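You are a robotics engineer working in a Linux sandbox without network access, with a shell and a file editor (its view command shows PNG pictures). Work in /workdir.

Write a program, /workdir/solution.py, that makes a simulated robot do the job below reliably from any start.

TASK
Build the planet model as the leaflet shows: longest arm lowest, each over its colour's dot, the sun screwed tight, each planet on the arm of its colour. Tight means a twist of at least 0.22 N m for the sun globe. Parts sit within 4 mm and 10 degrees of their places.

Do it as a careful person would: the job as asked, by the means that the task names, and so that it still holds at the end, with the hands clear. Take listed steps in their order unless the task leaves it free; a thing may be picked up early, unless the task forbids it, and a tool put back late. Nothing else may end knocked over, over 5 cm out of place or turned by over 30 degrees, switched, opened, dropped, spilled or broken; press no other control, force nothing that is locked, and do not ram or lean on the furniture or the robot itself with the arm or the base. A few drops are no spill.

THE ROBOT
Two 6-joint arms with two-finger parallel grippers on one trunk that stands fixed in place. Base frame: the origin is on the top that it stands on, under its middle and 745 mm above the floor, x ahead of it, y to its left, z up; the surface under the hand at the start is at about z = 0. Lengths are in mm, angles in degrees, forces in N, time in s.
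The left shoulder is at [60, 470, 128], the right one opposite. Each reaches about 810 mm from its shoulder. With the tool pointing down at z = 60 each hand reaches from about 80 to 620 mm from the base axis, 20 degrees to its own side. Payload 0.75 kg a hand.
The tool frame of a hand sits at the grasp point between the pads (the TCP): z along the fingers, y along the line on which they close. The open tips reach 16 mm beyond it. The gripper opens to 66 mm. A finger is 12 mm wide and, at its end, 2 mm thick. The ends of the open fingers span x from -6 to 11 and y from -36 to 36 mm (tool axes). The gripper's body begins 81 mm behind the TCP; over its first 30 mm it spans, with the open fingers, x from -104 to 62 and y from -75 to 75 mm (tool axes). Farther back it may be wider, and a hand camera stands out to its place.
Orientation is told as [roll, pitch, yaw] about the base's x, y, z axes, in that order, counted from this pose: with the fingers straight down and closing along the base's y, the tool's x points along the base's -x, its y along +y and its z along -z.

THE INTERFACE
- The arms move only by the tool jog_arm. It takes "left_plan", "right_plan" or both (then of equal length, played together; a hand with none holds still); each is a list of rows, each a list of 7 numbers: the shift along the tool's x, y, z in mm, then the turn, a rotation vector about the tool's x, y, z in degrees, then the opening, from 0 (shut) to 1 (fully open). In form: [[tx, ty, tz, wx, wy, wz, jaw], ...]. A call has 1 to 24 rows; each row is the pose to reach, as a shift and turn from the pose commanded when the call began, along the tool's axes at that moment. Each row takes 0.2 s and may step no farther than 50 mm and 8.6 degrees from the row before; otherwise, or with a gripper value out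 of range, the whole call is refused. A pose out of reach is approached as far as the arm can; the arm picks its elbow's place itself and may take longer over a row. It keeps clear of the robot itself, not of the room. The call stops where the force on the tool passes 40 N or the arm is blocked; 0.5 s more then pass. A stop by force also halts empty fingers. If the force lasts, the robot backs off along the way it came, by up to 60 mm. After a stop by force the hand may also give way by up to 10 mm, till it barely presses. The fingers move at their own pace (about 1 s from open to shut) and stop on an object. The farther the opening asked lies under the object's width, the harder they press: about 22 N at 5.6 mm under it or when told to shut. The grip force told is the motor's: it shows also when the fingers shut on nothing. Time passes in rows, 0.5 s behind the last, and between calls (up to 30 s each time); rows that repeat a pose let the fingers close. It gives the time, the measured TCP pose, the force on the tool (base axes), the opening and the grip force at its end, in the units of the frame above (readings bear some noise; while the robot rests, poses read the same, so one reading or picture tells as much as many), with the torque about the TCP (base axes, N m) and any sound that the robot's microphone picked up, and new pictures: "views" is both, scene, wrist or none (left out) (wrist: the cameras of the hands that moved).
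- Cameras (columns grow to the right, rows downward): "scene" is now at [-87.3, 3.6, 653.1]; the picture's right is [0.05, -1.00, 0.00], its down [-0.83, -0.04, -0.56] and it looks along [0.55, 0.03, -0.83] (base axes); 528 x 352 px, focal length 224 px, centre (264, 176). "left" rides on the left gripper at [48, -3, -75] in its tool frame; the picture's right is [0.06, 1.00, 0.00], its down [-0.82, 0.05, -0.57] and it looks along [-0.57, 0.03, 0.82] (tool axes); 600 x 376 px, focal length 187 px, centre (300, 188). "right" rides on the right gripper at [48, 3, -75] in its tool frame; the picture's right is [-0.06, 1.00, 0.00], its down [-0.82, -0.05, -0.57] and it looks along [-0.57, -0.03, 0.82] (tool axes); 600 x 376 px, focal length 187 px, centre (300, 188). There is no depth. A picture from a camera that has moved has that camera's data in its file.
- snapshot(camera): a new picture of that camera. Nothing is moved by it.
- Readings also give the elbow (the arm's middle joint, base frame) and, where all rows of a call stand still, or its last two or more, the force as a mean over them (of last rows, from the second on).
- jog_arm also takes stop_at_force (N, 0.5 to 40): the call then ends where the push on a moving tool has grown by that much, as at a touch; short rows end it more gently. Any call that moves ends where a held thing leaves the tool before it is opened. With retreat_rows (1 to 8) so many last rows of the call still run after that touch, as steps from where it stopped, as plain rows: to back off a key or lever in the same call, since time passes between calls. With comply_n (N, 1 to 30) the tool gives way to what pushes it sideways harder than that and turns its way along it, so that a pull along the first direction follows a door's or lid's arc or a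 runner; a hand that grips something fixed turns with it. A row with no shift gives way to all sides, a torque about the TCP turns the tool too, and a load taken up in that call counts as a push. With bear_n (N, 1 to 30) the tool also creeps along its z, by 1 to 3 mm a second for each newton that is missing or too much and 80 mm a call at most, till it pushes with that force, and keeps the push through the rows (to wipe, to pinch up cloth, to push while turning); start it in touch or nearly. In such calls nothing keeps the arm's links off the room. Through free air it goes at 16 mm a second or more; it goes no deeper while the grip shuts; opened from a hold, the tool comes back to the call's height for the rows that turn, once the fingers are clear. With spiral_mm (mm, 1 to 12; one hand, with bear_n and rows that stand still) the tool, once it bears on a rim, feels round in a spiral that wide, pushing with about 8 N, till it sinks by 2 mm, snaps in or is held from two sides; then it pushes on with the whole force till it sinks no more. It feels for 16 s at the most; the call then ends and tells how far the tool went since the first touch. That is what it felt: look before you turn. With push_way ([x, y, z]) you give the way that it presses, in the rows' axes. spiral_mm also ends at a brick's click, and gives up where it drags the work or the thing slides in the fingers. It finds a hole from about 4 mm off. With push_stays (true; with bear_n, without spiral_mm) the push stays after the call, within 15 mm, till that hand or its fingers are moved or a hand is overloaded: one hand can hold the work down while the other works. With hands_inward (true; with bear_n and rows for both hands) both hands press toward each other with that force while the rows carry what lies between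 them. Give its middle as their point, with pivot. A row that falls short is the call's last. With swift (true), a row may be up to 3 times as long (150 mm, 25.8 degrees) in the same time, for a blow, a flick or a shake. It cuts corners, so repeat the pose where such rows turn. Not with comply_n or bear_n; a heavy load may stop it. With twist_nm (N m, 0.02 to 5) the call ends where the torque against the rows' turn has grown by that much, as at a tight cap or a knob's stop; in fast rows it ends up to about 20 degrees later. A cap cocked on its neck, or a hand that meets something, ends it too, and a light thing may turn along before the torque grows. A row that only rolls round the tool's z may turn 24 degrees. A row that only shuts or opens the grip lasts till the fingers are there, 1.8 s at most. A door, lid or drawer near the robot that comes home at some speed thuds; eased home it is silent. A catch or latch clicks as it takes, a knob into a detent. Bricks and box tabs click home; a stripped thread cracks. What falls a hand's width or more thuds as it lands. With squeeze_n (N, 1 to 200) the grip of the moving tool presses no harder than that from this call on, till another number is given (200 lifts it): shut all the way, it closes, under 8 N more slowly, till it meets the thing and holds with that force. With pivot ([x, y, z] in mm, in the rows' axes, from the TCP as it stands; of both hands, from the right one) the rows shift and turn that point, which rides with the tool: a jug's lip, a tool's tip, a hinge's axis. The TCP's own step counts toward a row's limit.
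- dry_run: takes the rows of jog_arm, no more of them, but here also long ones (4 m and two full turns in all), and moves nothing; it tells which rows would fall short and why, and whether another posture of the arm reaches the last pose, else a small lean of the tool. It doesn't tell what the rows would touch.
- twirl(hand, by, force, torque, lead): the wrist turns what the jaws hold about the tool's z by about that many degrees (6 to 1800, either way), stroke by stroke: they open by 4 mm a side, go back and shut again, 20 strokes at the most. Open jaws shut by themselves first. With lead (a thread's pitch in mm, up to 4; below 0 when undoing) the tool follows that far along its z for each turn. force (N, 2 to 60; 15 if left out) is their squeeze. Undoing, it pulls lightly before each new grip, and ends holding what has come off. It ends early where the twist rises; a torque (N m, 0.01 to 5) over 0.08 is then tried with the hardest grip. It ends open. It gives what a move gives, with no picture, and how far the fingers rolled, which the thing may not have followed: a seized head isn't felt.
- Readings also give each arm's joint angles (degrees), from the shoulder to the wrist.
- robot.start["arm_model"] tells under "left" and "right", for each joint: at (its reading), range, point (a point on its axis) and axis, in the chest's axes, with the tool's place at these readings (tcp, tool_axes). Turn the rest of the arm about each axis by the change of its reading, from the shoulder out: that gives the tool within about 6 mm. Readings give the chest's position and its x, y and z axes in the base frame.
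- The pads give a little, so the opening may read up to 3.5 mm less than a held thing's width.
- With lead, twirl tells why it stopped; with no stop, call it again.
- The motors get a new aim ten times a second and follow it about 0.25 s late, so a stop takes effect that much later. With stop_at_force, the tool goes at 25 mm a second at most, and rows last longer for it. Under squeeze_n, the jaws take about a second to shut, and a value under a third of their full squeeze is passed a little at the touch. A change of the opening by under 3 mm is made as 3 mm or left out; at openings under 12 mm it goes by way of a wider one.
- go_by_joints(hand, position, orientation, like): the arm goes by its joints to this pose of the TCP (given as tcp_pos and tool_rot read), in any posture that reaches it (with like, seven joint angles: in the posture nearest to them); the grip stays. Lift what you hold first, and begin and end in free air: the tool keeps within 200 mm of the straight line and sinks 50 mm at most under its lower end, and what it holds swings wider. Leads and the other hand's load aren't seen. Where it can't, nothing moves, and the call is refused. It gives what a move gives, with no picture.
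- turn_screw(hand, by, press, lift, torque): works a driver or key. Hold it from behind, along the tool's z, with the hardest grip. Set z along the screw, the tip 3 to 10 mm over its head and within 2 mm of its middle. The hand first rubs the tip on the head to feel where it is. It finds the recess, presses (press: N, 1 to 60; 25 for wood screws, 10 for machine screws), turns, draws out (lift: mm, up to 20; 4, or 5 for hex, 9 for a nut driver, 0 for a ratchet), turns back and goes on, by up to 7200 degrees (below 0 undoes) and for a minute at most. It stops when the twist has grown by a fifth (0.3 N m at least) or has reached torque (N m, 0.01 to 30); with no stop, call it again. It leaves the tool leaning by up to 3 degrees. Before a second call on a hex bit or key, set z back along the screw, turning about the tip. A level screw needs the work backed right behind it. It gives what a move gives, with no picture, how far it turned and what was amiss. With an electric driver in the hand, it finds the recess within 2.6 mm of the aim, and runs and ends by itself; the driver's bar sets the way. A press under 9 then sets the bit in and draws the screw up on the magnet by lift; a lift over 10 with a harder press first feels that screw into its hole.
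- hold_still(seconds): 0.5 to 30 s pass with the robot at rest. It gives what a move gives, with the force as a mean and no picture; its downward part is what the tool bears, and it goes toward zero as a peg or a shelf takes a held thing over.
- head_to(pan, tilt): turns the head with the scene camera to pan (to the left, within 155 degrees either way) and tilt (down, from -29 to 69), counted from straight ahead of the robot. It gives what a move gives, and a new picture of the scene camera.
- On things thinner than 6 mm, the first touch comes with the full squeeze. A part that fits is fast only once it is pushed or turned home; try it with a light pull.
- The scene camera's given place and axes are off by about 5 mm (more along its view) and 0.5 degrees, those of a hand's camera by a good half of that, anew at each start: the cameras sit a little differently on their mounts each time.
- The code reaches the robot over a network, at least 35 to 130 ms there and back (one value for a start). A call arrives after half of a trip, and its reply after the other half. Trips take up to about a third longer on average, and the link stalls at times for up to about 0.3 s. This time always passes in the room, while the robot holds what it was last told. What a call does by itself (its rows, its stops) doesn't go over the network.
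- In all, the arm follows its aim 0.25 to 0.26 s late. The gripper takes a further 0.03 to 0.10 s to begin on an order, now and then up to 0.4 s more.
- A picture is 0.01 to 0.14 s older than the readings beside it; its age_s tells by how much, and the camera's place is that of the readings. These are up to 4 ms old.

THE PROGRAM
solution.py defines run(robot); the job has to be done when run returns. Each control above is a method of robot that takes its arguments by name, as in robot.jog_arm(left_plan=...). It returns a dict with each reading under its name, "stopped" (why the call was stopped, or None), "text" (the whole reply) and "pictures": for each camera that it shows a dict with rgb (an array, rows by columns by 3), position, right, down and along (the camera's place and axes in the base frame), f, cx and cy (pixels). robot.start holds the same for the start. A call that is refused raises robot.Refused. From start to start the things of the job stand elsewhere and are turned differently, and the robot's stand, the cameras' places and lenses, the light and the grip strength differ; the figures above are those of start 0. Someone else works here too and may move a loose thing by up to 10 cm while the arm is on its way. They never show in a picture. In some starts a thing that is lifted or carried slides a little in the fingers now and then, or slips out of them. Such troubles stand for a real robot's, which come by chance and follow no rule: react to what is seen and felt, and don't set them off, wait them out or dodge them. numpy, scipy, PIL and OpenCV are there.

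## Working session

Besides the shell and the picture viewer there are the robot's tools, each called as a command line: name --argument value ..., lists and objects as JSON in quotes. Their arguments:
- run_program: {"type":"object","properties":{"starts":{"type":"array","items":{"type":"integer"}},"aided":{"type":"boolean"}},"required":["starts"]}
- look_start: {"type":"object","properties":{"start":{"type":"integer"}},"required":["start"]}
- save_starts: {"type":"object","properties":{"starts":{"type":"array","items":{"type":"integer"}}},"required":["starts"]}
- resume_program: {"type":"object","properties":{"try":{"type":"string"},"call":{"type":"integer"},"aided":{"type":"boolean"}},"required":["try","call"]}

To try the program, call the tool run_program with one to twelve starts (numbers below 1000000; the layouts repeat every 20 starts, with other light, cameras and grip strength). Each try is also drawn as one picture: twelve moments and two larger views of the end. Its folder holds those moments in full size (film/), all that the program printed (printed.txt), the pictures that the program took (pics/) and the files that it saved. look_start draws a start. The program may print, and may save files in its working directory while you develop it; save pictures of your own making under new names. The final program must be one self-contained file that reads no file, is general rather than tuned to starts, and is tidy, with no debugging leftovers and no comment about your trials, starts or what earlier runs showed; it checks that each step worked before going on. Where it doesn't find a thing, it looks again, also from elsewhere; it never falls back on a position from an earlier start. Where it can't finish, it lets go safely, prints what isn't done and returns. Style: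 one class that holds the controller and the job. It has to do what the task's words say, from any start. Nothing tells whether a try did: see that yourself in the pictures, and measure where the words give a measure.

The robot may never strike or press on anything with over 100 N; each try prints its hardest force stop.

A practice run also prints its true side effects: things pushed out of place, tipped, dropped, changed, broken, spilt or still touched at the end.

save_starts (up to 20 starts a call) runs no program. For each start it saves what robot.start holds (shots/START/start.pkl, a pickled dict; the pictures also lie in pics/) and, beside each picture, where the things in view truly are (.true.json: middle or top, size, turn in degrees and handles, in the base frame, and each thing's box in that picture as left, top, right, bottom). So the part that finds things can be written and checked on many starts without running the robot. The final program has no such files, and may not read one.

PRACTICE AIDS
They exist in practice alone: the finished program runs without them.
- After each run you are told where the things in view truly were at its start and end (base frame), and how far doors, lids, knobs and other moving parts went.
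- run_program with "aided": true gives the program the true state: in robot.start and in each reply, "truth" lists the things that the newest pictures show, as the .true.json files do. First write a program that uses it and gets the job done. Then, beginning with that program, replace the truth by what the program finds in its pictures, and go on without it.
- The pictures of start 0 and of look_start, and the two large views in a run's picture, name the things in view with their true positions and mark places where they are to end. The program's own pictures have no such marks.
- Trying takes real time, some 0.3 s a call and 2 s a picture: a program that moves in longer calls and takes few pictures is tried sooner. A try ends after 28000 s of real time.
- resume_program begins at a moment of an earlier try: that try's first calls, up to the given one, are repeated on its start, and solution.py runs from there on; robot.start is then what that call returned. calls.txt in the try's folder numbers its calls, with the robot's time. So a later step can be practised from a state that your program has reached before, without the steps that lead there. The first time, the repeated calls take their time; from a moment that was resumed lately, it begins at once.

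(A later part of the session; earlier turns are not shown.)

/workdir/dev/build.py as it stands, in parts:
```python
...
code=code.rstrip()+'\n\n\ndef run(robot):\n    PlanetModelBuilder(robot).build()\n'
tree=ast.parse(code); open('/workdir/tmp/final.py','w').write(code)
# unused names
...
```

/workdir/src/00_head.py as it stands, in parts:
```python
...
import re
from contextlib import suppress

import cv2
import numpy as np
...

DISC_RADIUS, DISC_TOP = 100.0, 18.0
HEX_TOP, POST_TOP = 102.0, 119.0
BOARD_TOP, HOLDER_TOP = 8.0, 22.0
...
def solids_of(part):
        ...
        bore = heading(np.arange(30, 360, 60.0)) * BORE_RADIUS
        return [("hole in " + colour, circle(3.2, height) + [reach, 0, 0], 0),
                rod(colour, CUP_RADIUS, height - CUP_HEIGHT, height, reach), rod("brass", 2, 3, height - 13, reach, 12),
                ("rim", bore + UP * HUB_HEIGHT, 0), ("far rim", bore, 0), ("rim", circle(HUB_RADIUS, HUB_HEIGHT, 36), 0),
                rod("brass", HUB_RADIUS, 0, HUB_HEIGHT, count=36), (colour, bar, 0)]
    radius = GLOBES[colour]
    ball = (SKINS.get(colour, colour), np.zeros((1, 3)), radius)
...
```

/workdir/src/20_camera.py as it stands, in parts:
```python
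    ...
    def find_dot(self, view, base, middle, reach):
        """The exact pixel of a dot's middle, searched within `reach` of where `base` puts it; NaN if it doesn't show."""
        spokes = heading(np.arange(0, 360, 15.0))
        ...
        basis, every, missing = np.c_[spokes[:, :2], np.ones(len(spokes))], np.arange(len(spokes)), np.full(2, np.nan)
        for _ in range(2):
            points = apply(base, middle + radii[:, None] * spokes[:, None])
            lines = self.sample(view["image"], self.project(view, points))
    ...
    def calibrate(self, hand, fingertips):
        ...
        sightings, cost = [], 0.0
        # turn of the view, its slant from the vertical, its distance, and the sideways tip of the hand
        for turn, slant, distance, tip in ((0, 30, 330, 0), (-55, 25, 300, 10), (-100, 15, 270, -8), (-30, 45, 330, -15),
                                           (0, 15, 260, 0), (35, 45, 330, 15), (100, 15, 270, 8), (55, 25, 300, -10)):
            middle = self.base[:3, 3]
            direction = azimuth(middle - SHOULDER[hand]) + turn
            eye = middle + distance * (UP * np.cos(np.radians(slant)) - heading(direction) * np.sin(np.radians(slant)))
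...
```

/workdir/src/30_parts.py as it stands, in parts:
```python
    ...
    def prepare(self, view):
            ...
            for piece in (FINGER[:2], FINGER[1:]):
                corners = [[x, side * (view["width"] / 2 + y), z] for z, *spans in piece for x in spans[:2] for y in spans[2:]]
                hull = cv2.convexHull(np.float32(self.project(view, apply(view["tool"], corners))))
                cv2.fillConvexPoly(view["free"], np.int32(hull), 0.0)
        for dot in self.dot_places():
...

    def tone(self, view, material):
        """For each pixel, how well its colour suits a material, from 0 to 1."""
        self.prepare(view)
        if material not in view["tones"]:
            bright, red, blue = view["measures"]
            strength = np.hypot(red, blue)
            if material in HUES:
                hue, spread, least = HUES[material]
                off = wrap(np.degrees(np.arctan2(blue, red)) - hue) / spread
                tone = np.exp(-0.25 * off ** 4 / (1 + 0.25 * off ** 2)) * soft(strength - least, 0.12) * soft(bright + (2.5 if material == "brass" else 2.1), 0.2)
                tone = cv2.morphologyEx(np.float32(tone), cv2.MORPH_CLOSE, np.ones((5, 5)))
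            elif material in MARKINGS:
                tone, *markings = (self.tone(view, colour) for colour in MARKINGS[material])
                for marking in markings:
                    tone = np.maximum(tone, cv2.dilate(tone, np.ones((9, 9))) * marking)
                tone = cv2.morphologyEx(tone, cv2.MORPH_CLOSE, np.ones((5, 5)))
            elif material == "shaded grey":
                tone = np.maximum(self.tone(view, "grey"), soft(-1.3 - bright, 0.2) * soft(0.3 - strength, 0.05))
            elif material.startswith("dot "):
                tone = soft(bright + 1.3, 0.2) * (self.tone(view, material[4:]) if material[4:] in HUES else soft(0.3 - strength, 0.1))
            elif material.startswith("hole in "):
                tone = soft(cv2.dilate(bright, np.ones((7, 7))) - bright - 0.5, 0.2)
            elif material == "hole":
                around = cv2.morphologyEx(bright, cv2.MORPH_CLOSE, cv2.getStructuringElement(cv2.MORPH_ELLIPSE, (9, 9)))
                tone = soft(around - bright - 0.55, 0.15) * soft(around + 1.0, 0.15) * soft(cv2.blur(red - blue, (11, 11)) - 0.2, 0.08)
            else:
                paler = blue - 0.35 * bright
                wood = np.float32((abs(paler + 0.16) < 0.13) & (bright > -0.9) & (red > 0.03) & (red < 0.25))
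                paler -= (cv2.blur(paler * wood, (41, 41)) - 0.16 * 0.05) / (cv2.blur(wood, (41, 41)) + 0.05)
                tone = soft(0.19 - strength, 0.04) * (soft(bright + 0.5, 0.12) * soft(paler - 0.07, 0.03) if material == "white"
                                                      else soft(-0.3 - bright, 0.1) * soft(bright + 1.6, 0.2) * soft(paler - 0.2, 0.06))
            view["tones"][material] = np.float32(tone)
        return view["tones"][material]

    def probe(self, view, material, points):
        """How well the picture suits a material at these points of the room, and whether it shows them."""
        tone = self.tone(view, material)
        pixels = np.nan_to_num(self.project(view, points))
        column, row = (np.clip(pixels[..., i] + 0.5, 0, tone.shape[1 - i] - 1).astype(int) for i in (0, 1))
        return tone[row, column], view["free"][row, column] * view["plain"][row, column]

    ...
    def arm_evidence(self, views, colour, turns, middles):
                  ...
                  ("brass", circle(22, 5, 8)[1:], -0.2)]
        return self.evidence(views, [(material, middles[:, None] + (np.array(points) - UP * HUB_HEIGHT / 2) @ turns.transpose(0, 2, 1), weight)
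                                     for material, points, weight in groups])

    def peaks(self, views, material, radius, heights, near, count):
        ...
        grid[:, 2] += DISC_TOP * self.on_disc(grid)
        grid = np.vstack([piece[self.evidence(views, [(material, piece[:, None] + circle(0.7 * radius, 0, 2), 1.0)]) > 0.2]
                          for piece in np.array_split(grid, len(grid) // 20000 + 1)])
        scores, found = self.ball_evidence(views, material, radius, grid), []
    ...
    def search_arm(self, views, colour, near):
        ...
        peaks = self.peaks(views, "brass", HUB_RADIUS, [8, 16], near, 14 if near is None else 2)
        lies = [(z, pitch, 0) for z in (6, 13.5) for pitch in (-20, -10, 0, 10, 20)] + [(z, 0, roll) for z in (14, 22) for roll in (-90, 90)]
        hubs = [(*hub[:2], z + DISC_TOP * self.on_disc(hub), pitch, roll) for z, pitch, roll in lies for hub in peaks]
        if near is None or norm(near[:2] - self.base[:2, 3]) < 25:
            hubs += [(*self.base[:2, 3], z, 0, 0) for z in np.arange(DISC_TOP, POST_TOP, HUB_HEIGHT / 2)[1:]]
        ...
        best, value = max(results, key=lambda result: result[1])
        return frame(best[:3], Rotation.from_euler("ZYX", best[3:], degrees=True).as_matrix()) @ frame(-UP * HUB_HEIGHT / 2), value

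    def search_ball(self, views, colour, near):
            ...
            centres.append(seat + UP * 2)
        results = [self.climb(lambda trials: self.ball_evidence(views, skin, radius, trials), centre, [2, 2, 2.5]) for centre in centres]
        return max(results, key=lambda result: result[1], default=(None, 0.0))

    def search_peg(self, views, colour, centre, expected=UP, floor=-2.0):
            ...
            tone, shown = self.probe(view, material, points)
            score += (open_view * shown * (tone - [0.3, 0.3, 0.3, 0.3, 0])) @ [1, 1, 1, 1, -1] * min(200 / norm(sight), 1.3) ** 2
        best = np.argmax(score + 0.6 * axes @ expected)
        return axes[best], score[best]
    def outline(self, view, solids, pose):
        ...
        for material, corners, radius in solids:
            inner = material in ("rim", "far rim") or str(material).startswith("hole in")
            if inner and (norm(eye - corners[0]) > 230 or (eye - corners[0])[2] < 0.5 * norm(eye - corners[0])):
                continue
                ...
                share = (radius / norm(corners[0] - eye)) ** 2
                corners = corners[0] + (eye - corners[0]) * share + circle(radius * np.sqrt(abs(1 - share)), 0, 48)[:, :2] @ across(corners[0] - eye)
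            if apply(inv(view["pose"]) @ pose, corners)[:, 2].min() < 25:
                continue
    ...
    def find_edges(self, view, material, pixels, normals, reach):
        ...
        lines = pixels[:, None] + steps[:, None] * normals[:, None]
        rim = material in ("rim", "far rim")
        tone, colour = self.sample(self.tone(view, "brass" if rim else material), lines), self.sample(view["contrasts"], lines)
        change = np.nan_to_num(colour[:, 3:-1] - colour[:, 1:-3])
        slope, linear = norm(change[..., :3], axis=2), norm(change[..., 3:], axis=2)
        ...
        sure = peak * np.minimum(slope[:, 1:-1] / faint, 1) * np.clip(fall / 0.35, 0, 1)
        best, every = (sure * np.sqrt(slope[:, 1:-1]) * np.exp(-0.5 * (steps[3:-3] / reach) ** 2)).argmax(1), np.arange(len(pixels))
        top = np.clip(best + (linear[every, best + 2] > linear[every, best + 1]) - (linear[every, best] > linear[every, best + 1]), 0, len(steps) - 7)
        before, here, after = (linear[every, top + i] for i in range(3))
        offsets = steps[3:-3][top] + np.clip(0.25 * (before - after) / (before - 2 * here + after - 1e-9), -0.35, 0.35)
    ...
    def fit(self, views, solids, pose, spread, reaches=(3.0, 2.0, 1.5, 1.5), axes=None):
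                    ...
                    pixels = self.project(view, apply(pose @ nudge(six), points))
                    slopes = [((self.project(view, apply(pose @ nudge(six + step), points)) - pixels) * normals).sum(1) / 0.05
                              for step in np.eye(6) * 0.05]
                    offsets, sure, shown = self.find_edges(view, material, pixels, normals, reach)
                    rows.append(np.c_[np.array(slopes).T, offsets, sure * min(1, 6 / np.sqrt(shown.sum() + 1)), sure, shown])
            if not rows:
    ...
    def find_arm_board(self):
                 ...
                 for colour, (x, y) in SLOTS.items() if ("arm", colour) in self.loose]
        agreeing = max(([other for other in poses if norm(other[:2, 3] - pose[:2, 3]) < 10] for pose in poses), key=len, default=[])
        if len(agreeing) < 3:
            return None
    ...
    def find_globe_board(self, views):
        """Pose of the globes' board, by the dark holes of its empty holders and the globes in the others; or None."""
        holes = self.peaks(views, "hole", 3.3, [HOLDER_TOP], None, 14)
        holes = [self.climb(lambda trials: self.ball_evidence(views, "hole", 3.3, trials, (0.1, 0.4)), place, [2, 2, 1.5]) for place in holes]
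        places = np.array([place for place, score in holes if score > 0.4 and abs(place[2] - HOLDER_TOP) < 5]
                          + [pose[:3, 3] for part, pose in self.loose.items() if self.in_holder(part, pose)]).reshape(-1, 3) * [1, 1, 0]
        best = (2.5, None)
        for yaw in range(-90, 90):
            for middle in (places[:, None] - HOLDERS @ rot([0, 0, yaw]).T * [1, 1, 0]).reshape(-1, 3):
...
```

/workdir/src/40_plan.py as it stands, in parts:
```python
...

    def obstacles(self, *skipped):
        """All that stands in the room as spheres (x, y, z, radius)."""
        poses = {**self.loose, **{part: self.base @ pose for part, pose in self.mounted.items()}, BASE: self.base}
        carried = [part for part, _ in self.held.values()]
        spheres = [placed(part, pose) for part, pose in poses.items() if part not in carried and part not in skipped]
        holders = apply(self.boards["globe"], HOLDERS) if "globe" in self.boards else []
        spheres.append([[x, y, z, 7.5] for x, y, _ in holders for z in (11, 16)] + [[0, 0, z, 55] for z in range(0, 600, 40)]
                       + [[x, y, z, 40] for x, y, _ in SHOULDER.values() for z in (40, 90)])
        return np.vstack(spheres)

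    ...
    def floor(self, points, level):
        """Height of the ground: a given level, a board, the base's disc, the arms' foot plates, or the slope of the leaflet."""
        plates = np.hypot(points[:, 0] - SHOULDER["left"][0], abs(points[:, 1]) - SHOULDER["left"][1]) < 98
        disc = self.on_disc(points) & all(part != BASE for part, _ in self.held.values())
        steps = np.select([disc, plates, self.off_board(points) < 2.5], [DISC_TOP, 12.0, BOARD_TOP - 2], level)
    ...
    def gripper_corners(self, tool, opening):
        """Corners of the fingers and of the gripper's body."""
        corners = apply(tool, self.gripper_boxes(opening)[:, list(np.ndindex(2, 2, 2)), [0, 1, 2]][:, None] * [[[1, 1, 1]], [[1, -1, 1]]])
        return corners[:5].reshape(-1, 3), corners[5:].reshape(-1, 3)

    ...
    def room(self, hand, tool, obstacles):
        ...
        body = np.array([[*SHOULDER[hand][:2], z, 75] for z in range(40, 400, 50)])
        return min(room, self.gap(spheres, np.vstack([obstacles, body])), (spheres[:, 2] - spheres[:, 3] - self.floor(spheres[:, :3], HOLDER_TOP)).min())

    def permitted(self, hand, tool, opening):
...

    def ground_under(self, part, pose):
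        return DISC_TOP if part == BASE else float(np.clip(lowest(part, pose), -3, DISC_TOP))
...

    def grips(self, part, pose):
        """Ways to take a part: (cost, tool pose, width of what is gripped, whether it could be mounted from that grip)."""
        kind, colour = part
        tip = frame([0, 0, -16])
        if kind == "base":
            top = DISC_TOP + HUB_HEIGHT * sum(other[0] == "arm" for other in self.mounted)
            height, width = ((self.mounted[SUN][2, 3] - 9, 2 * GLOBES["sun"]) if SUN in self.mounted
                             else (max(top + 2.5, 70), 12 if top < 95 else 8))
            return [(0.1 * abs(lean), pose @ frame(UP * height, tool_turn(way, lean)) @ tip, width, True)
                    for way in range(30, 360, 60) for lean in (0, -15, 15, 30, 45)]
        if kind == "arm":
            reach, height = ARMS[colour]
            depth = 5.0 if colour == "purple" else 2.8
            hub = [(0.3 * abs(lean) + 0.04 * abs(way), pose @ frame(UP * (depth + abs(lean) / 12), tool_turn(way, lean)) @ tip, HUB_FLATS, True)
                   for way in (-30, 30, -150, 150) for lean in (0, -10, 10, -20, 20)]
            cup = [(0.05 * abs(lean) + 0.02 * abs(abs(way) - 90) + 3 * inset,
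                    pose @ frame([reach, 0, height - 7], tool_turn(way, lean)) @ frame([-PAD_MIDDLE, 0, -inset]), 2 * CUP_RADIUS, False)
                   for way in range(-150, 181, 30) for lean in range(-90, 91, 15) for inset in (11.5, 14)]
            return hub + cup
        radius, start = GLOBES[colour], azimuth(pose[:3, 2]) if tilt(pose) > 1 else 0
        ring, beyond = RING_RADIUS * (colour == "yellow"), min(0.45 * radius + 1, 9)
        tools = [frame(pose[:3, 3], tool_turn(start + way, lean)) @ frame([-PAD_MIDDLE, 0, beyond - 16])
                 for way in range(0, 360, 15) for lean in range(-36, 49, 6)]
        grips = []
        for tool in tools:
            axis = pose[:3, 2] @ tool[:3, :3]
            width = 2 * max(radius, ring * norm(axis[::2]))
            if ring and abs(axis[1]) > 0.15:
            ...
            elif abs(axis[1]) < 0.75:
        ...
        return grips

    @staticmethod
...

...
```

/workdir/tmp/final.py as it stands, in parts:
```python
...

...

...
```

```bash
cd /workdir && cat > tmp/e1.py <<'E'
import sys; sys.path.insert(0,'/workdir/tmp')
from ed import *
sub('00','''                ("rim", bore + UP * HUB_HEIGHT, 0), ("far rim", bore, 0), ("rim", circle(HUB_RADIUS, HUB_HEIGHT, 36), 0),
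                rod("brass", HUB_RADIUS, 0, HUB_HEIGHT, count=36), (colour, bar, 0)]''','''                ("rim", bore + UP * HUB_HEIGHT, 0), ("far rim", bore, 0),
                ("rim", circle(HUB_RADIUS, HUB_HEIGHT, 36), 0), rod("brass", HUB_RADIUS, 0, HUB_HEIGHT, count=36),
                (colour, bar, 0)]''')
sub('20','''"""The exact pixel of a dot's middle, searched within `reach` of where `base` puts it; NaN if it doesn't show."""''','''"""The pixel of a dot's middle, searched within `reach` of where `base` puts it; NaN if it doesn't show."""''')
sub('20','''        # turn of the view, its slant from the vertical, its distance, and the sideways tip of the hand
        for turn, slant, distance, tip in ((0, 30, 330, 0), (-55, 25, 300, 10), (-100, 15, 270, -8), (-30, 45, 330, -15),
                                           (0, 15, 260, 0), (35, 45, 330, 15), (100, 15, 270, 8), (55, 25, 300, -10)):
''','''        for turn, slant, distance, tip in CALIBRATION_VIEWS:
''')
sub('00','''
DISC_RADIUS, DISC_TOP''','''# turn of the view, its slant from the vertical, its distance, and the sideways tip of the hand
CALIBRATION_VIEWS = [(0, 30, 330, 0), (-55, 25, 300, 10), (-100, 15, 270, -8), (-30, 45, 330, -15),
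                     (0, 15, 260, 0), (35, 45, 330, 15), (100, 15, 270, 8), (55, 25, 300, -10)]

DISC_RADIUS, DISC_TOP''')
# ---- parts
sub('30','''                corners = [[x, side * (view["width"] / 2 + y), z] for z, *spans in piece for x in spans[:2] for y in spans[2:]]
''','''                corners = [[x, side * (view["width"] / 2 + y), z]
                           for z, *spans in piece for x in spans[:2] for y in spans[2:]]
''')
method('tone','''
    def tone(self, view, material):
        """For each pixel, how well its colour suits a material, from 0 to 1."""
        self.prepare(view)
        if material not in view["tones"]:
            view["tones"][material] = np.float32(self.match_colour(view, material))
        return view["tones"][material]

    def match_colour(self, view, material):
        bright, red, blue = view["measures"]
        strength = np.hypot(red, blue)
        if material in HUES:
            hue, spread, least = HUES[material]
            off = wrap(np.degrees(np.arctan2(blue, red)) - hue) / spread
            lit = soft(bright + (2.5 if material == "brass" else 2.1), 0.2)
            tone = np.exp(-0.25 * off ** 4 / (1 + 0.25 * off ** 2)) * soft(strength - least, 0.12) * lit
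            return cv2.morphologyEx(np.float32(tone), cv2.MORPH_CLOSE, np.ones((5, 5)))
        if material in MARKINGS:
            tone, *markings = (self.tone(view, colour) for colour in MARKINGS[material])
            for marking in markings:
                tone = np.maximum(tone, cv2.dilate(tone, np.ones((9, 9))) * marking)
            return cv2.morphologyEx(tone, cv2.MORPH_CLOSE, np.ones((5, 5)))
        if material == "shaded grey":
            return np.maximum(self.tone(view, "grey"), soft(-1.3 - bright, 0.2) * soft(0.3 - strength, 0.05))
        if material.startswith("dot "):
            tone = self.tone(view, material[4:]) if material[4:] in HUES else soft(0.3 - strength, 0.1)
            return soft(bright + 1.3, 0.2) * tone
        if material == "cup hole":
            return soft(cv2.dilate(bright, np.ones((7, 7))) - bright - 0.5, 0.2)
        if material == "holder hole":
            around = cv2.morphologyEx(bright, cv2.MORPH_CLOSE, cv2.getStructuringElement(cv2.MORPH_ELLIPSE, (9, 9)))
            wooden = soft(around + 1.0, 0.15) * soft(cv2.blur(red - blue, (11, 11)) - 0.2, 0.08)
            return soft(around - bright - 0.55, 0.15) * wooden
        # white and grey are told from pale wood by being bluer than the wood around them
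        paler = blue - 0.35 * bright
        wood = np.float32((abs(paler + 0.16) < 0.13) & (bright > -0.9) & (red > 0.03) & (red < 0.25))
        paler -= (cv2.blur(paler * wood, (41, 41)) - 0.16 * 0.05) / (cv2.blur(wood, (41, 41)) + 0.05)
        neutral = soft(0.19 - strength, 0.04)
        if material == "white":
            return neutral * soft(bright + 0.5, 0.12) * soft(paler - 0.07, 0.03)
        return neutral * soft(-0.3 - bright, 0.1) * soft(bright + 1.6, 0.2) * soft(paler - 0.2, 0.06)
''')
sub('00','("hole in " + colour,','("cup hole",')
sub('30','''            inner = material in ("rim", "far rim") or str(material).startswith("hole in")
''','''            inner = material in (*RIMS, "cup hole")
''')
sub('30','''        rim = material in ("rim", "far rim")
        tone, colour = self.sample(self.tone(view, "brass" if rim else material), lines), self.sample(view["contrasts"], lines)
''','''        rim, colour = material in RIMS, self.sample(view["contrasts"], lines)
        tone = self.sample(self.tone(view, "brass" if rim else material), lines)
''')
sub('30','''        return self.evidence(views, [(material, middles[:, None] + (np.array(points) - UP * HUB_HEIGHT / 2) @ turns.transpose(0, 2, 1), weight)
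''','''        origins, axes = (middles - turns[:, :, 2] * HUB_HEIGHT / 2)[:, None], turns.transpose(0, 2, 1)
        return self.evidence(views, [(material, origins + np.array(points) @ axes, weight)
''')
sub('30','''        grid = np.vstack([piece[self.evidence(views, [(material, piece[:, None] + circle(0.7 * radius, 0, 2), 1.0)]) > 0.2]
''','''        sides = circle(0.7 * radius, 0, 2)
        grid = np.vstack([piece[self.evidence(views, [(material, piece[:, None] + sides, 1.0)]) > 0.2]
''')
sub('30','''        lies = [(z, pitch, 0) for z in (6, 13.5) for pitch in (-20, -10, 0, 10, 20)] + [(z, 0, roll) for z in (14, 22) for roll in (-90, 90)]
''','''        lies = [(z, pitch, 0) for z in (6, 13.5) for pitch in (-20, -10, 0, 10, 20)]
        lies += [(z, 0, roll) for z in (14, 22) for roll in (-90, 90)]
''')
sub('30','''        return frame(best[:3], Rotation.from_euler("ZYX", best[3:], degrees=True).as_matrix()) @ frame(-UP * HUB_HEIGHT / 2), value
''','''        turn = Rotation.from_euler("ZYX", best[3:], degrees=True).as_matrix()
        return frame(best[:3], turn) @ frame(-UP * HUB_HEIGHT / 2), value
''')
sub('30','''        results = [self.climb(lambda trials: self.ball_evidence(views, skin, radius, trials), centre, [2, 2, 2.5]) for centre in centres]
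''','''        results = [self.climb(lambda trials: self.ball_evidence(views, skin, radius, trials), centre, [2, 2, 2.5])
                   for centre in centres]
''')
sub('30','''            score += (open_view * shown * (tone - [0.3, 0.3, 0.3, 0.3, 0])) @ [1, 1, 1, 1, -1] * min(200 / norm(sight), 1.3) ** 2
''','''            weights = np.array([1, 1, 1, 1, -1]) * min(200 / norm(sight), 1.3) ** 2
            score += (open_view * shown * (tone - [0.3, 0.3, 0.3, 0.3, 0])) @ weights
''')
sub('30','''                corners = corners[0] + (eye - corners[0]) * share + circle(radius * np.sqrt(abs(1 - share)), 0, 48)[:, :2] @ across(corners[0] - eye)
''','''                horizon = circle(radius * np.sqrt(abs(1 - share)), 0, 48)[:, :2] @ across(corners[0] - eye)
                corners = corners[0] + (eye - corners[0]) * share + horizon
''')
sub('30','''        best, every = (sure * np.sqrt(slope[:, 1:-1]) * np.exp(-0.5 * (steps[3:-3] / reach) ** 2)).argmax(1), np.arange(len(pixels))
        top = np.clip(best + (linear[every, best + 2] > linear[every, best + 1]) - (linear[every, best] > linear[every, best + 1]), 0, len(steps) - 7)
''','''        best = (sure * np.sqrt(slope[:, 1:-1]) * np.exp(-0.5 * (steps[3:-3] / reach) ** 2)).argmax(1)
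        every = np.arange(len(pixels))
        before, here, after = (linear[every, best + i] for i in range(3))
        top = np.clip(best + (after > here) - (before > here), 0, len(steps) - 7)
''')
sub('30','''                    slopes = [((self.project(view, apply(pose @ nudge(six + step), points)) - pixels) * normals).sum(1) / 0.05
                              for step in np.eye(6) * 0.05]
''','''                    moved = [self.project(view, apply(pose @ nudge(six + step), points)) for step in np.eye(6) * 0.05]
                    slopes = ((moved - pixels) * normals).sum(2).T / 0.05
''')
sub('30','np.c_[np.array(slopes).T, offsets','np.c_[slopes, offsets')
sub('30','''        agreeing = max(([other for other in poses if norm(other[:2, 3] - pose[:2, 3]) < 10] for pose in poses), key=len, default=[])
''','''        groups = [[other for other in poses if norm(other[:2, 3] - pose[:2, 3]) < 10] for pose in poses]
        agreeing = max(groups, key=len, default=[])
''')
sub('30','''        holes = self.peaks(views, "hole", 3.3, [HOLDER_TOP], None, 14)
        holes = [self.climb(lambda trials: self.ball_evidence(views, "hole", 3.3, trials, (0.1, 0.4)), place, [2, 2, 1.5]) for place in holes]
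        places = np.array([place for place, score in holes if score > 0.4 and abs(place[2] - HOLDER_TOP) < 5]
                          + [pose[:3, 3] for part, pose in self.loose.items() if self.in_holder(part, pose)]).reshape(-1, 3) * [1, 1, 0]
        best = (2.5, None)
''','''        def score(trials):
            return self.ball_evidence(views, "holder hole", 3.3, trials, (0.1, 0.4))

        peaks = self.peaks(views, "holder hole", 3.3, [HOLDER_TOP], None, 14)
        holes = [self.climb(score, place, [2, 2, 1.5]) for place in peaks]
        places = [place for place, value in holes if value > 0.4 and abs(place[2] - HOLDER_TOP) < 5]
        places += [pose[:3, 3] for part, pose in self.loose.items() if self.in_holder(part, pose)]
        places, best = np.reshape(places, (-1, 3)) * [1, 1, 0], (2.5, None)
''')
# ---- plan
sub('40','''        spheres.append([[x, y, z, 7.5] for x, y, _ in holders for z in (11, 16)] + [[0, 0, z, 55] for z in range(0, 600, 40)]
                       + [[x, y, z, 40] for x, y, _ in SHOULDER.values() for z in (40, 90)])
''','''        spheres += [[x, y, z, 7.5] for x, y, _ in holders for z in (11, 16)]
        spheres += [[0, 0, z, 55] for z in range(0, 600, 40)]
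        spheres += [[x, y, z, 40] for x, y, _ in SHOULDER.values() for z in (40, 90)]
''')
sub('40','''"""All that stands in the room as spheres (x, y, z, radius)."""''','''"""The parts, the globes' holders and the robot's mast and shoulders as spheres (x, y, z, radius)."""''')
sub('40','''"""Height of the ground: a given level, a board, the base's disc, the arms' foot plates, or the slope of the leaflet."""''','''"""Height of the ground: a given level, a board, the disc, the robot's foot plates or the leaning leaflet."""''')
sub('40','''        corners = apply(tool, self.gripper_boxes(opening)[:, list(np.ndindex(2, 2, 2)), [0, 1, 2]][:, None] * [[[1, 1, 1]], [[1, -1, 1]]])
''','''        half = self.gripper_boxes(opening)[:, list(np.ndindex(2, 2, 2)), [0, 1, 2]]
        corners = apply(tool, np.stack([half, half * [1, -1, 1]], 1))
''')
sub('40','''        return min(room, self.gap(spheres, np.vstack([obstacles, body])), (spheres[:, 2] - spheres[:, 3] - self.floor(spheres[:, :3], HOLDER_TOP)).min())
''','''        heights = spheres[:, 2] - spheres[:, 3] - self.floor(spheres[:, :3], HOLDER_TOP)
        return min(room, self.gap(spheres, np.vstack([obstacles, body])), heights.min())
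''')
sub('40','''    def ground_under(self, part, pose):''','''    @staticmethod
    def ground_under(part, pose):''')
method('grips','''
    def grips(self, part, pose):
        """Ways to take a part: (cost, tool pose, width of what is gripped, whether it can be mounted from there)."""
        if part == BASE:
            return self.base_grips(pose)
        return (self.arm_grips if part[0] == "arm" else self.globe_grips)(part[1], pose)

    def base_grips(self, pose):
        """The base is taken by the free part of its post or by the sun."""
        top = DISC_TOP + HUB_HEIGHT * sum(other[0] == "arm" for other in self.mounted)
        height, width = ((self.mounted[SUN][2, 3] - 9, 2 * GLOBES["sun"]) if SUN in self.mounted
                         else (max(top + 2.5, 70), 12 if top < 95 else 8))
        for way, lean in product(range(30, 360, 60), (0, -15, 15, 30, 45)):
            yield 0.1 * abs(lean), backed(pose @ frame(UP * height, tool_turn(way, lean)), 16), width, True

    @staticmethod
    def arm_grips(colour, pose):
        """An arm is mounted from a grip on its hub; by its cup it can only be laid down elsewhere."""
        reach, height = ARMS[colour]
        for way, lean in product((-30, 30, -150, 150), (0, -10, 10, -20, 20)):
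            tips = pose @ frame(UP * ((5.0 if colour == "purple" else 2.8) + abs(lean) / 12), tool_turn(way, lean))
            yield 0.3 * abs(lean) + 0.04 * abs(way), backed(tips, 16), HUB_FLATS, True
        for way, lean, inset in product(range(-150, 181, 30), range(-90, 91, 15), (11.5, 14)):
            tool = pose @ frame([reach, 0, height - 7], tool_turn(way, lean)) @ frame([-PAD_MIDDLE, 0, -inset])
            yield 0.05 * abs(lean) + 0.02 * abs(abs(way) - 90) + 3 * inset, tool, 2 * CUP_RADIUS, False

    def globe_grips(self, colour, pose):
        """A globe is taken across its middle; the ringed one, if there is room for it, by its ring's edge."""
        radius, start = GLOBES[colour], azimuth(pose[:3, 2]) if tilt(pose) > 1 else 0
        ring, beyond = RING_RADIUS * (colour == "yellow"), min(0.45 * radius + 1, 9)
        for way, lean in product(range(0, 360, 15), range(-36, 49, 6)):
            tool = frame(pose[:3, 3], tool_turn(start + way, lean)) @ frame([-PAD_MIDDLE, 0, beyond - 16])
            axis, leaning = pose[:3, 2] @ tool[:3, :3], 10 * (1 + tool[2, 2])
            width = 2 * max(radius, ring * norm(axis[::2]))
            if ring and abs(axis[1]) > 0.15:
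                yield 50 - 25 * abs(axis[1]) + leaning, tool, width, False
            elif abs(axis[1]) < 0.75:
                direct = self.foot_shows(colour, axis, 2.0)
                cost = 0.25 * abs(slant_of(axis) - 0.55 * least_slant(colour) - 16) if direct else leaning
                yield cost + 20 * abs(axis[1]), tool, width, direct
''')
sub('00','from contextlib import suppress\n','from contextlib import suppress\nfrom itertools import product\n')
sub('40','''"""Grips that the hand can take now, the best first: (tool pose, width, opening); if direct, only those to mount from."""''','''"""Grips that the hand can take now, the best first: (tool pose, width, opening).

        With `direct`, only those from which the part can be mounted.
        """''')
sub('40','''            if direct and not mountable or tool''','''            if (direct and not mountable) or tool''')
sub('40','''                if min(self.gripper_room(tool, opening, obstacles, ground - 1), self.gripper_room(tool, opening, own, -50) + 2) > 1.5:
''','''                if (self.gripper_room(tool, opening, own, -50) > -0.5
                        and self.gripper_room(tool, opening, obstacles, ground - 1) > 1.5):
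''')
sub('40','''            opening = min(width + 8, 66)
            room = min(self.gripper_room(way, opening, obstacles, DISC_TOP) for way in (tool, backed(tool, 25), raised(tool, rise)))
            if room > 3 or part[0] == "arm":
                options.append((0.04 * self.roll_of(hand, tool) + self.strain(hand, tool) + max(0, 15 - room), pose, tool))
''','''            room = min(self.gripper_room(way, min(width + 8, 66), obstacles, DISC_TOP)
                       for way in (tool, backed(tool, 25), raised(tool, rise)))
            if room > 3 or part[0] == "arm":
                cost = 0.04 * self.roll_of(hand, tool) + self.strain(hand, tool) + max(0, 15 - room)
                options.append((cost, pose, tool))
''')
sub('40','''"""A function that tells how far points on the table are from other things and from where the table may end."""''','''"""A function that tells how far points on the table are from other things and from the table's ends."""''')
sub('40','''"""A free place where a part that is held like this can be put down, if useful so that it can be taken well; or None."""''','''"""A free place to put down a part that is held like this, if `useful` where it can be taken well; or None."""''')
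sub('40','''        spots = spots[(abs(norm(spots[:, :2] - SHOULDER[hand][:2], axis=1) - 340) < 135) & (abs(self.off_board(spots)) > 30) & (free(spots) > 25)]
''','''        handy = abs(norm(spots[:, :2] - SHOULDER[hand][:2], axis=1) - 340) < 135
        spots = spots[handy & (abs(self.off_board(spots)) > 30) & (free(spots) > 25)]
''')
sub('40','''                options.append((costs[index] + 0.03 * self.roll_of(hand, laid @ inv(grip)), laid, frame(spots[index] + UP * 20, turn)))
''','''                retake = frame(spots[index] + UP * 20, turn)
                options.append((costs[index] + 0.03 * self.roll_of(hand, laid @ inv(grip)), laid, retake))
''')
sub('40','''            if (all(self.posture(hand, each) is not None for each in [raised(tool, 45)] + [retake, backed(retake, 45)] * useful)
                    and self.gripper_room(tool, min(width + 12, 66), obstacles, 2) > 0
                    and (not useful or self.gripper_room(retake, 66, obstacles, -50) > 5) and self.permitted(hand, tool, width)):
''','''            needed = [raised(tool, 45)] + [retake, backed(retake, 45)] * useful
            if (all(self.posture(hand, each) is not None for each in needed)
                    and self.gripper_room(tool, min(width + 12, 66), obstacles, 2) > 0
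                    and (not useful or self.gripper_room(retake, 66, obstacles, -50) > 5)
                    and self.permitted(hand, tool, width)):
''')
sub('40','''        excess = [210 - base[0, 3], (left - 510) * (("arm", "grey") not in self.mounted), (right - 500) * (not self.tight)]
''','''        arms_left = ("arm", "grey") not in self.mounted
        excess = [210 - base[0, 3], (left - 510) * arms_left, (right - 500) * (not self.tight)]
''')
sub('40','''        lying = {part: pose for part, pose in self.loose.items() if all(part != held for held, _ in self.held.values())}
        loose = np.vstack([placed(part, pose) for part, pose in lying.items()] + [[[0, 0, 0, 45]]])
        globes = np.vstack([placed(part, pose) for part, pose in lying.items() if part[0] == "globe"] + [[[0, 0, 0, 55]]])
        arms = np.array([heading(DOTS[colour][0]) * reach * share for colour, (reach, _) in ARMS.items() for share in (0.7, 1)])
''','''        lying = {part: placed(part, pose) for part, pose in self.loose.items() if not self.carries(part)}
        loose = np.vstack([*lying.values(), [0, 0, 0, 45]])
        globes = np.vstack([spheres for part, spheres in lying.items() if part[0] == "globe"] + [[0, 0, 0, 55]])
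        arms = np.array([heading(DOTS[colour][0]) * ARMS[colour][0] * share for colour in ARMS for share in (0.7, 1)])
''')
sub('40','''            rim = min((norm(loose[:, :2] - [x, y], axis=1) - loose[:, 3]).min(), self.off_board(pose[:3, 3]) + 4) - DISC_RADIUS
''','''            nearest = (norm(loose[:, :2] - [x, y], axis=1) - loose[:, 3]).min()
            rim = min(nearest, self.off_board(pose[:3, 3]) + 4) - DISC_RADIUS
''')
sub('40','''            cost = (1.5 * self.overreach(pose).sum() + 0.5 * max(0, 30 - rim) + 20 * max(0, 10 - rim) + 0.4 * max(0, 70 - beside)
                    + max(0, 25 - beside) +''','''            cost = (1.5 * self.overreach(pose).sum() + 0.5 * max(0, 30 - rim) + 20 * max(0, 10 - rim)
                    + 0.4 * max(0, 70 - beside) + max(0, 25 - beside) +''')
sub('40','''        carried = [part for part, _ in self.held.values()]
        spheres = [placed(part, pose) for part, pose in poses.items() if part not in carried and part not in skipped]
''','''        spheres = [placed(part, pose) for part, pose in poses.items() if not self.carries(part) and part not in skipped]
''')
sub('40','''self.on_disc(points) & all(part != BASE for part, _ in self.held.values())''','''self.on_disc(points) & (not self.carries(BASE))''')
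sub('40','''    def obstacles(self''','''    def carries(self, part):
        return any(part == held for held, _ in self.held.values())

    def obstacles(self''')
E
python tmp/e1.py; awk 'length>120 && !/self.note/ {print FILENAME":"FNR": "$0}' src/*.py
```

```text
src/30_parts.py:268:                 step = np.linalg.solve(slopes.T @ (slopes * trust[:, None]) + stiff, slopes.T @ (trust * offsets) - stiff @ six)
src/30_parts.py:284:         """Fits a loose globe, upright or lying; the ringed one, where it suits badly, also as it would lie any way round."""
src/40_plan.py:147:         return abs(axis[1]) < 0.35 - 0.04 * margin and least_slant(colour) - 4 + 2 * margin < slant_of(axis) < 58 - 4 * margin
src/40_plan.py:235:         return lambda points: ndimage.map_coordinates(distances, [points[..., 0] / 3, (points[..., 1] + 660) / 3], order=0)
src/40_plan.py:250:             costs = (cost + 0.3 * np.maximum(0, 50 - gaps) + 6 * astride + 0.05 * np.maximum(0, 270 - norm(outward, axis=1))
src/50_job.py:43:                 if pose is not None and all(norm((pose @ self.mount[hand] - view["pose"])[:3, 3]) > 50 for view in views):
src/50_job.py:61:             others = [other for other in PARTS if other not in self.mounted and (other == part or HANDS[other[0]] == hand)]
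src/50_job.py:162:             fits += [self.fit([view], solids, pivot @ frame([x, 0, z], [0, slip, 0]) @ inv(pivot) @ pose, spread, (4, *reaches), view["tool"])
src/50_job.py:167:         """A held globe's place near a guess and the share of its outline found; its distance stays unless it has slid."""
src/50_job.py:169:         body = [("shaded grey" if material == "grey" else material, *shape) for material, *shape in solids_of(part)[:-1]]
src/50_job.py:184:             best = max(best, self.fit([view], solids, pose, [0.01] * 3 + [6] * 3, (4, 2, 1.5, 1.2)), key=lambda fit: fit[1])
src/50_job.py:255:         for hand in sorted(set(SHOULDER) - set(self.held), key=lambda hand: norm(self.base[:2, 3] - SHOULDER[hand][:2])):
src/50_job.py:263:                     way = [frame(self.base[:3, 3] * (1 - share) + stand[:3, 3] * share + UP * 30, rot([0, 0, turn * share]) @ self.base[:3, :3])
src/50_job.py:283:         self.follow(hand, [angles for start, end in zip(path, path[1:]) for angles in np.linspace(start, end, 5)[1:]], rest=2)
src/70_globes.py:8:         return self.base @ self.seat_of(arm) @ frame(mouth), [(material, corners - mouth, 0) for material, corners, _ in solids]
src/70_globes.py:15:         found, support = self.fit([view], solids, socket, [spread, spread] + [0.01] * 4, (2 * spread + 1, 3, 2, 1.5, 1.2), sight)
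src/70_globes.py:57:             misses = apply(self.see_ball(view, part, view["tool"] @ self.held[hand][1])[0], foot_of(part[1])) - socket[:3, 3] + errors
src/70_globes.py:64:             belief = 0.7 * belief + np.log(np.exp(-0.5 * ((misses[:, 2] - rests) / 0.4) ** 2) * soft(aside - 0.4, 0.2) + 0.01)
src/70_globes.py:81:         pose, support = self.fit([self.look(hand)], solids_of(part)[:-1], seat, [1, 1, 4, 0.01, 0.01, 0.01], (8, 5, 3, 2, 1.5))
src/70_globes.py:109:         pose, support = self.fit([view], solids_of(SUN)[:1], self.base @ raised(self.mounted[SUN], 2.5), [1, 1, 4, 0.01, 0.01, 0.01], (7, 4, 2, 1.5))
src/80_main.py:49:         gaps = {other: self.gap(placed(other, pose), placed(part, self.loose[part])) for other, pose in self.loose.items()}
src/80_main.py:69:         elif hand and (self.held[hand][0] != part or not self.lost_base and self.overreach(self.base).max() <= self.leeway
src/80_main.py:95:                 self.glide(hand, self.true_pose(hand, self.above(hand, self.joints(hand), max(160 - height, 30))), 8, rest=1)
```

```bash
cd /workdir && cat > tmp/e1.py <<'E'
import sys; sys.path.insert(0,'/workdir/tmp')
from ed import *
sub('30','''                step = np.linalg.solve(slopes.T @ (slopes * trust[:, None]) + stiff, slopes.T @ (trust * offsets) - stiff @ six)
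''','''                step = np.linalg.solve((slopes.T * trust) @ slopes + stiff, (slopes.T * trust) @ offsets - stiff @ six)
''')
sub('30','''"""Fits a loose globe, upright or lying; the ringed one, where it suits badly, also as it would lie any way round."""''','''"""Fits a loose globe, upright or lying; where the ringed one suits badly, also in every way it could lie."""''')
sub('40','''        return abs(axis[1]) < 0.35 - 0.04 * margin and least_slant(colour) - 4 + 2 * margin < slant_of(axis) < 58 - 4 * margin
''','''        least, most = least_slant(colour) - 4 + 2 * margin, 58 - 4 * margin
        return abs(axis[1]) < 0.35 - 0.04 * margin and least < slant_of(axis) < most
''')
sub('40','''        return lambda points: ndimage.map_coordinates(distances, [points[..., 0] / 3, (points[..., 1] + 660) / 3], order=0)
''','''        return lambda at: ndimage.map_coordinates(distances, [at[..., 0] / 3, (at[..., 1] + 660) / 3], order=0)
''')
sub('40','''            costs = (cost + 0.3 * np.maximum(0, 50 - gaps) + 6 * astride + 0.05 * np.maximum(0, 270 - norm(outward, axis=1))
''','''            costs = (cost + 0.3 * np.maximum(0, 50 - gaps) + 6 * astride
                     + 0.05 * np.maximum(0, 270 - norm(outward, axis=1))
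''')
sub('50','''                if pose is not None and all(norm((pose @ self.mount[hand] - view["pose"])[:3, 3]) > 50 for view in views):
''','''                if pose is None:
                    continue
                if all(norm((pose @ self.mount[hand] - view["pose"])[:3, 3]) > 50 for view in views):
''')
sub('50','''            others = [other for other in PARTS if other not in self.mounted and (other == part or HANDS[other[0]] == hand)]
            self.take_stock(self.survey(self.use(hand)), others)
''','''            wanted = [other for other in PARTS if other == part or HANDS[other[0]] == hand]
            self.take_stock(self.survey(self.use(hand)), [other for other in wanted if other not in self.mounted])
''')
sub('50','''    def hand_for(self, place):
        return min(SHOULDER, key=lambda hand: norm(place[:2] - SHOULDER[hand][:2]))
''','''    @staticmethod
    def nearest_hands(place):
        return sorted(SHOULDER, key=lambda hand: norm(place[:2] - SHOULDER[hand][:2]))
''')
sub('50','''            fits += [self.fit([view], solids, pivot @ frame([x, 0, z], [0, slip, 0]) @ inv(pivot) @ pose, spread, (4, *reaches), view["tool"])
                     for x, z in ((0, 0), (-3.5, 0), (3.5, 0), (0, 3.5)) for slip in (0, -9, 9, -20, 20, -33, 33)]
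''','''            for (x, z), slip in product(((0, 0), (-3.5, 0), (3.5, 0), (0, 3.5)), (0, -9, 9, -20, 20, -33, 33)):
                slid = pivot @ frame([x, 0, z], [0, slip, 0]) @ inv(pivot) @ pose
                fits.append(self.fit([view], solids, slid, spread, (4, *reaches), view["tool"]))
''')
sub('50','''"""A held globe's place near a guess and the share of its outline found; its distance stays unless it has slid."""''','''"""A held globe's place near a guess and the share of its outline found; its distance stays unless it slid."""''')
sub('50','''[("shaded grey" if material == "grey" else material, *shape) for material, *shape in''','''[("shaded grey" if skin == "grey" else skin, *shape) for skin, *shape in''')
sub('50','''        turning = [4 if part[1] == "yellow" else 0.01] * 3
''','''        turning = (4, 4, 4) if part[1] == "yellow" else FIXED
''')
sub('50','''            best = max(best, self.fit([view], solids, pose, [0.01] * 3 + [6] * 3, (4, 2, 1.5, 1.2)), key=lambda fit: fit[1])
''','''            found = self.fit([view], solids, pose, [*FIXED, 6, 6, 6], (4, 2, 1.5, 1.2))
            best = max(best, found, key=lambda fit: fit[1])
''')
sub('50','''        turning = [1.5, 1.5, 1.5] if part[0] == "arm" else [0.01] * 3
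        pose = self.fit(views + views[-1:], solids_of(part)[:1 if part[0] == "globe" and part[1] != "yellow" else None],
                        before, [2, 2, 2, *turning], (2, 1.5))[0]
''','''        solids, turning = (solids_of(part), (1.5, 1.5, 1.5)) if part[0] == "arm" else (solids_of(part)[:-1], FIXED)
        pose = self.fit(views + views[-1:], solids, before, [2, 2, 2, *turning], (2, 1.5))[0]
''')
method('move_base','''
    def move_base(self):
        """Carries the base to a place where both hands can work on it."""
        for hand in self.nearest_hands(self.base[:3, 3]):
            if hand in self.held:
                continue
            self.grip(self.use(hand), 66)
            self.look_at_base(hand)
            for stand, (tool, width, opening) in product(self.good_stands(), self.picks(hand, BASE, True)):
                change, grip = inv(self.base) @ stand, inv(tool) @ self.base
                way = [raised(self.base @ frame(change[:3, 3] * share, rotvec(change) * share) @ inv(grip), 30)
                       for share in np.linspace(0, 1, 7)]
                angles = [self.posture(hand, pose, 4.0) for pose in way + [backed(stand @ inv(grip), 40)]]
                if all(each is not None for each in angles) and abs(np.diff(angles, axis=0)).max() < 60:
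                    return self.carry_base(hand, tool, width, opening, way)
        raise Trouble("the base is out of reach")
''')
sub('50','''        before = self.base
        self.travel''','''        """Takes the base, lifts it clear of the table, follows a way of tool poses and sets it down."""
        before = self.base
        self.travel''')
sub('50','''        self.follow(hand, list(np.linspace(self.joints(hand), self.posture(hand, way[0], 1.0), 6)[1:]), rest=2)
''','''        self.follow(hand, np.linspace(self.joints(hand), self.needed_posture(hand, way[0]), 6)[1:], rest=2)
''')
sub('50','self.above(hand, self.posture(hand, pose, 1.0), more)','self.above(hand, self.needed_posture(hand, pose), more)')
sub('50','list(np.linspace(self.joints(hand), path[0], 4)[1:])','np.linspace(self.joints(hand), path[0], 4)[1:]')
sub('50','''        self.follow(hand, [angles for start, end in zip(path, path[1:]) for angles in np.linspace(start, end, 5)[1:]], rest=2)
''','''        self.follow(hand, np.vstack([np.linspace(start, end, 5)[1:] for start, end in zip(path, path[1:])]), rest=2)
''')
sub('50','list(np.linspace(path[-1], self.posture(hand, raised(way[-1], -30), 0.0), 8)[1:])','np.linspace(path[-1], self.needed_posture(hand, raised(way[-1], -30), 0.0), 8)[1:]')
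sub('60','for attempt in range(6)','for _ in range(6)')
sub('60','''        pose, support = self.fit([self.look(hand)], solids_of(part), self.base @ self.seat_of(part), [1, 1, 3, 1, 1, 3])''','''        pose, support = self.fit([self.look(hand)], solids_of(part), self.base @ self.seat_of(part), [1, 1, 3, 1, 1, 3])''')
sub('70','''        return self.base @ self.seat_of(arm) @ frame(mouth), [(material, corners - mouth, 0) for material, corners, _ in solids]
''','''        solids = [(material, corners - mouth, 0) for material, corners, _ in solids]
        return self.base @ self.seat_of(arm) @ frame(mouth), solids
''')
sub('70','''        found, support = self.fit([view], solids, socket, [spread, spread] + [0.01] * 4, (2 * spread + 1, 3, 2, 1.5, 1.2), sight)
''','''        reaches = (2 * spread + 1, 3, 2, 1.5, 1.2)
        found, support = self.fit([view], solids, socket, [spread, spread, 0.01, *FIXED], reaches, sight)
''')
sub('70','''            misses = apply(self.see_ball(view, part, view["tool"] @ self.held[hand][1])[0], foot_of(part[1])) - socket[:3, 3] + errors
''','''            globe = self.see_ball(view, part, view["tool"] @ self.held[hand][1])[0]
            misses = apply(globe, foot_of(part[1])) - socket[:3, 3] + errors
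''')
sub('70','''            belief = 0.7 * belief + np.log(np.exp(-0.5 * ((misses[:, 2] - rests) / 0.4) ** 2) * soft(aside - 0.4, 0.2) + 0.01)
''','''            likely = np.exp(-0.5 * ((misses[:, 2] - rests) / 0.4) ** 2) * soft(aside - 0.4, 0.2)
            belief = 0.7 * belief + np.log(likely + 0.01)
''')
sub('70','[1, 1, 4, 0.01, 0.01, 0.01], (8','[1, 1, 4, *FIXED], (8')
sub('70','''        pose, support = self.fit([view], solids_of(SUN)[:1], self.base @ raised(self.mounted[SUN], 2.5), [1, 1, 4, 0.01, 0.01, 0.01], (7, 4, 2, 1.5))
''','''        guess = self.base @ raised(self.mounted[SUN], 2.5)
        pose, support = self.fit([view], solids_of(SUN)[:1], guess, [1, 1, 4, *FIXED], (7, 4, 2, 1.5))
''')
sub('70','''            if stiff and gap > 2.5:
''','''            if stiff and gap > 2.5:
                # stiff so far above its seat, the sun is cocked on its thread: undo it by a stroke
''')
sub('80','''        gaps = {other: self.gap(placed(other, pose), placed(part, self.loose[part])) for other, pose in self.loose.items()}
''','''        gaps = {other: self.gap(placed(other, pose), spheres) for other, pose in self.loose.items()}
''')
method('advance','''
    def advance(self, part):
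        """One step toward having a part mounted."""
        if not self.ready:
            return self.get_ready()
        hand, handy = next(iter(self.held), None), self.overreach(self.base).max() <= self.leeway
        if hand and (not self.carries(part) or (handy and not self.lost_base and not self.well_held(hand))):
            return self.put_down(self.use(hand))
        if self.lost_base:
            return self.look_at_base(self.use(hand or self.nearest_hands(self.base[:3, 3])[0]))
        if part in self.mounted:
            return self.screw_sun(self.use(self.nearest_hands(self.base[:3, 3] - [0, 35, 0])[0]))
        if not handy:
            return self.move_base()
        if hand is None:
            return self.fetch(part) if part in self.loose else self.search_for(part)
        return (self.mount_arm if part[0] == "arm" else self.mount_globe)(self.use(hand))
''')
sub('80','''                self.glide(hand, self.true_pose(hand, self.above(hand, self.joints(hand), max(160 - height, 30))), 8, rest=1)
''','''                clear = self.above(hand, self.joints(hand), max(160 - height, 30))
                self.glide(hand, self.true_pose(hand, clear), 8, rest=1)
''')
method('install','''
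    def attempt(self, step, *arguments):
        """Recovers from the last trouble, if there was one, and does a step; returns whether that went well."""
        try:
            if self.trouble:
                self.recover()
            self.trouble = None
            step(*arguments)
        except (Trouble, self.robot.Refused, np.linalg.LinAlgError) as trouble:
            self.trouble, self.failures = trouble, self.failures + 1
            self.note("TROUBLE", trouble)
        self.checkpoint(None)
        return self.trouble is None

    def install(self, part):
        """Works on a part until it is mounted, or gives up after too many troubles; returns whether it is done."""
        self.failures = 0
        for _ in range(30):
            if self.done(part) or self.failures > 10:
                break
            self.attempt(self.advance, part)
        if not self.done(part):
            print(f"Gave up on {name_of(part)}: {self.trouble or 'no grip serves to mount it'}")
        return self.done(part)
''')
sub('80','[1, 1, 1, 0.01, 0.01, 0.01]','[1, 1, 1, *FIXED]')
method('stand_clear','''
    def stand_clear(self):
        """Lays down what a hand still holds and takes both hands away."""
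        for hand in list(self.held):
            self.put_down(hand)
        for hand in SHOULDER:
            self.park(hand)
''')
method('build','''
    def build(self):
        """Does the whole job and tells what is left undone."""
        for _ in range(3):
            if not all(self.install(part) for part in PARTS if part not in PLANETS):
                break
            for part in PLANETS:
                self.install(part)
            if self.attempt(self.review) and all(map(self.done, PARTS)):
                break
        for _ in range(4):
            if self.attempt(self.stand_clear):
                break
        left = [name_of(part) for part in PARTS if not self.done(part)]
        print("Not done: " + ", ".join(left) if left else "The planet model is built.")
''')
sub('80','''        views = self.look_at(self.use("right"), self.base''','''        if self.lost_base:
            self.look_at_base(self.use("right"))
        views = self.look_at(self.use("right"), self.base''')
E
python tmp/e1.py; sed -i '1{/^$/d}' src/70_globes.py; python dev/build.py; awk 'length>120' tmp/final.py; grep -n -B1 -A1 "^$" tmp/final.py | head -0; python - <<'E'
import re
s=open('/workdir/tmp/final.py').read()
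i=s.index('class PlanetModelBuilder')
for m in re.finditer(r'\n\n\n',s[i:]): print('double blank',s[i+m.end():][:50])
for m in re.finditer(r'[^\n]\n    (def|@)',s[i:]):
    if not s[:i+m.start()+1].endswith('staticmethod'): print('no blank',s[i+m.end():][:50])
E
```

```text
unused def rays
2086 lines; longest 120 over 130: 0
double blank def run(robot):
    PlanetModelBuilder(robot).buil
```

```bash
cd /workdir && python - <<'E'
import sys; sys.path.insert(0,'/workdir/tmp')
from ed import *
method('rays','')
sub('80','for _ in range(3):\n            if not all','for _ in range(2):\n            if not all')
E
python dev/build.py; cat > tmp/t5.py <<'E'
# old vs new code on saved pictures
import sys; sys.path.insert(0,'/workdir/tmp')
from d5 import *
import pickle
old,_=devkit.load('/workdir/tmp/src_036')
run='036_start13'; c=state(run,39); o=old['PlanetModelBuilder'].__new__(old['PlanetModelBuilder']); o.__dict__.update(c.__dict__)
class R:
    def dry_run(**k): return {'text':''}
c.robot=o.robot=R
V=lambda ns:[loadv(run,n) for n in ns]
def placed_views(k,ns):
    v=V(ns); [k.place_view(x) for x in v]; return v
for k in (o,c):
    v=placed_views(k,[9])[0]; r=k.search_base(v,k.base[:3,3],140); s=k.sight_base(v,r); print(r[:2,3],s[1],s[2].sum(),s[0][:3,3])
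    v=placed_views(k,range(2,8)); print([k.locate(('arm',x),v)[:3,3] for x in ('white','grey','red')])
    v=placed_views(k,range(16,22)); print([k.locate(('globe',x),v)[:3,3] for x in ('white','grey','blue','yellow','sun')], k.find_globe_board(v)[:2,3])
    print(k.good_stands()[0][:2], len(list(k.picks('left',BASE,True))), [ (p:=k.plan_pick(HANDS[x[0]],x,d)) and p[0][:3,3] for x in (('arm','purple'),('globe','red'),SUN) for d in (True,False)])
E
python tmp/t5.py
```

```text
2081 lines; longest 120 over 130: 0
[252.88  83.27] [0 1 2 3 4 5 6 7] 3361.8813635739953 [250.47  81.19   0.01]
[array([474.41, 456.63,   8.84]), array([468.43, 340.41,   9.01]), array([471.62, 398.29,   8.63])]
[array([ 189.89, -175.14,   29.32]), array([ 494.32, -139.52,   18.22]), array([ 325.72, -342.27,   31.41]), array([ 314.34, -127.  ,   19.97]), array([ 425.63, -347.58,   43.18])] [ 329.03 -263.37]
[[ -0.83  -0.56   0.   260.  ]
 [  0.56  -0.83   0.     0.  ]] 26 [array([208.85, 354.48,  28.55]), array([208.85, 354.48,  28.55]), array([ 235.01, -221.12,   37.89]), array([ 237.33, -217.1 ,   38.03]), array([ 424.64, -347.85,   50.39]), array([ 427.56, -347.07,   50.18])]
[252.88  83.27] [0 1 2 3 4 5 6 7] 3361.8813635517563 [250.47  81.19   0.01]
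[array([474.41, 456.63,   8.84]), array([468.43, 340.41,   9.01]), array([471.62, 398.29,   8.63])]
[array([ 189.89, -175.14,   29.32]), array([ 494.32, -139.52,   18.22]), array([ 325.72, -342.27,   31.41]), array([ 314.34, -127.  ,   19.97]), array([ 425.63, -347.58,   43.18])] [ 329.03 -263.37]
[[ -0.83  -0.56   0.   260.  ]
 [  0.56  -0.83   0.     0.  ]] 26 [array([208.85, 354.48,  28.55]), array([208.85, 354.48,  28.55]), array([ 235.01, -221.12,   37.89]), array([ 237.33, -217.1 ,   38.03]), array([ 424.64, -347.85,   50.39]), array([ 427.56, -347.07,   50.18])]
```

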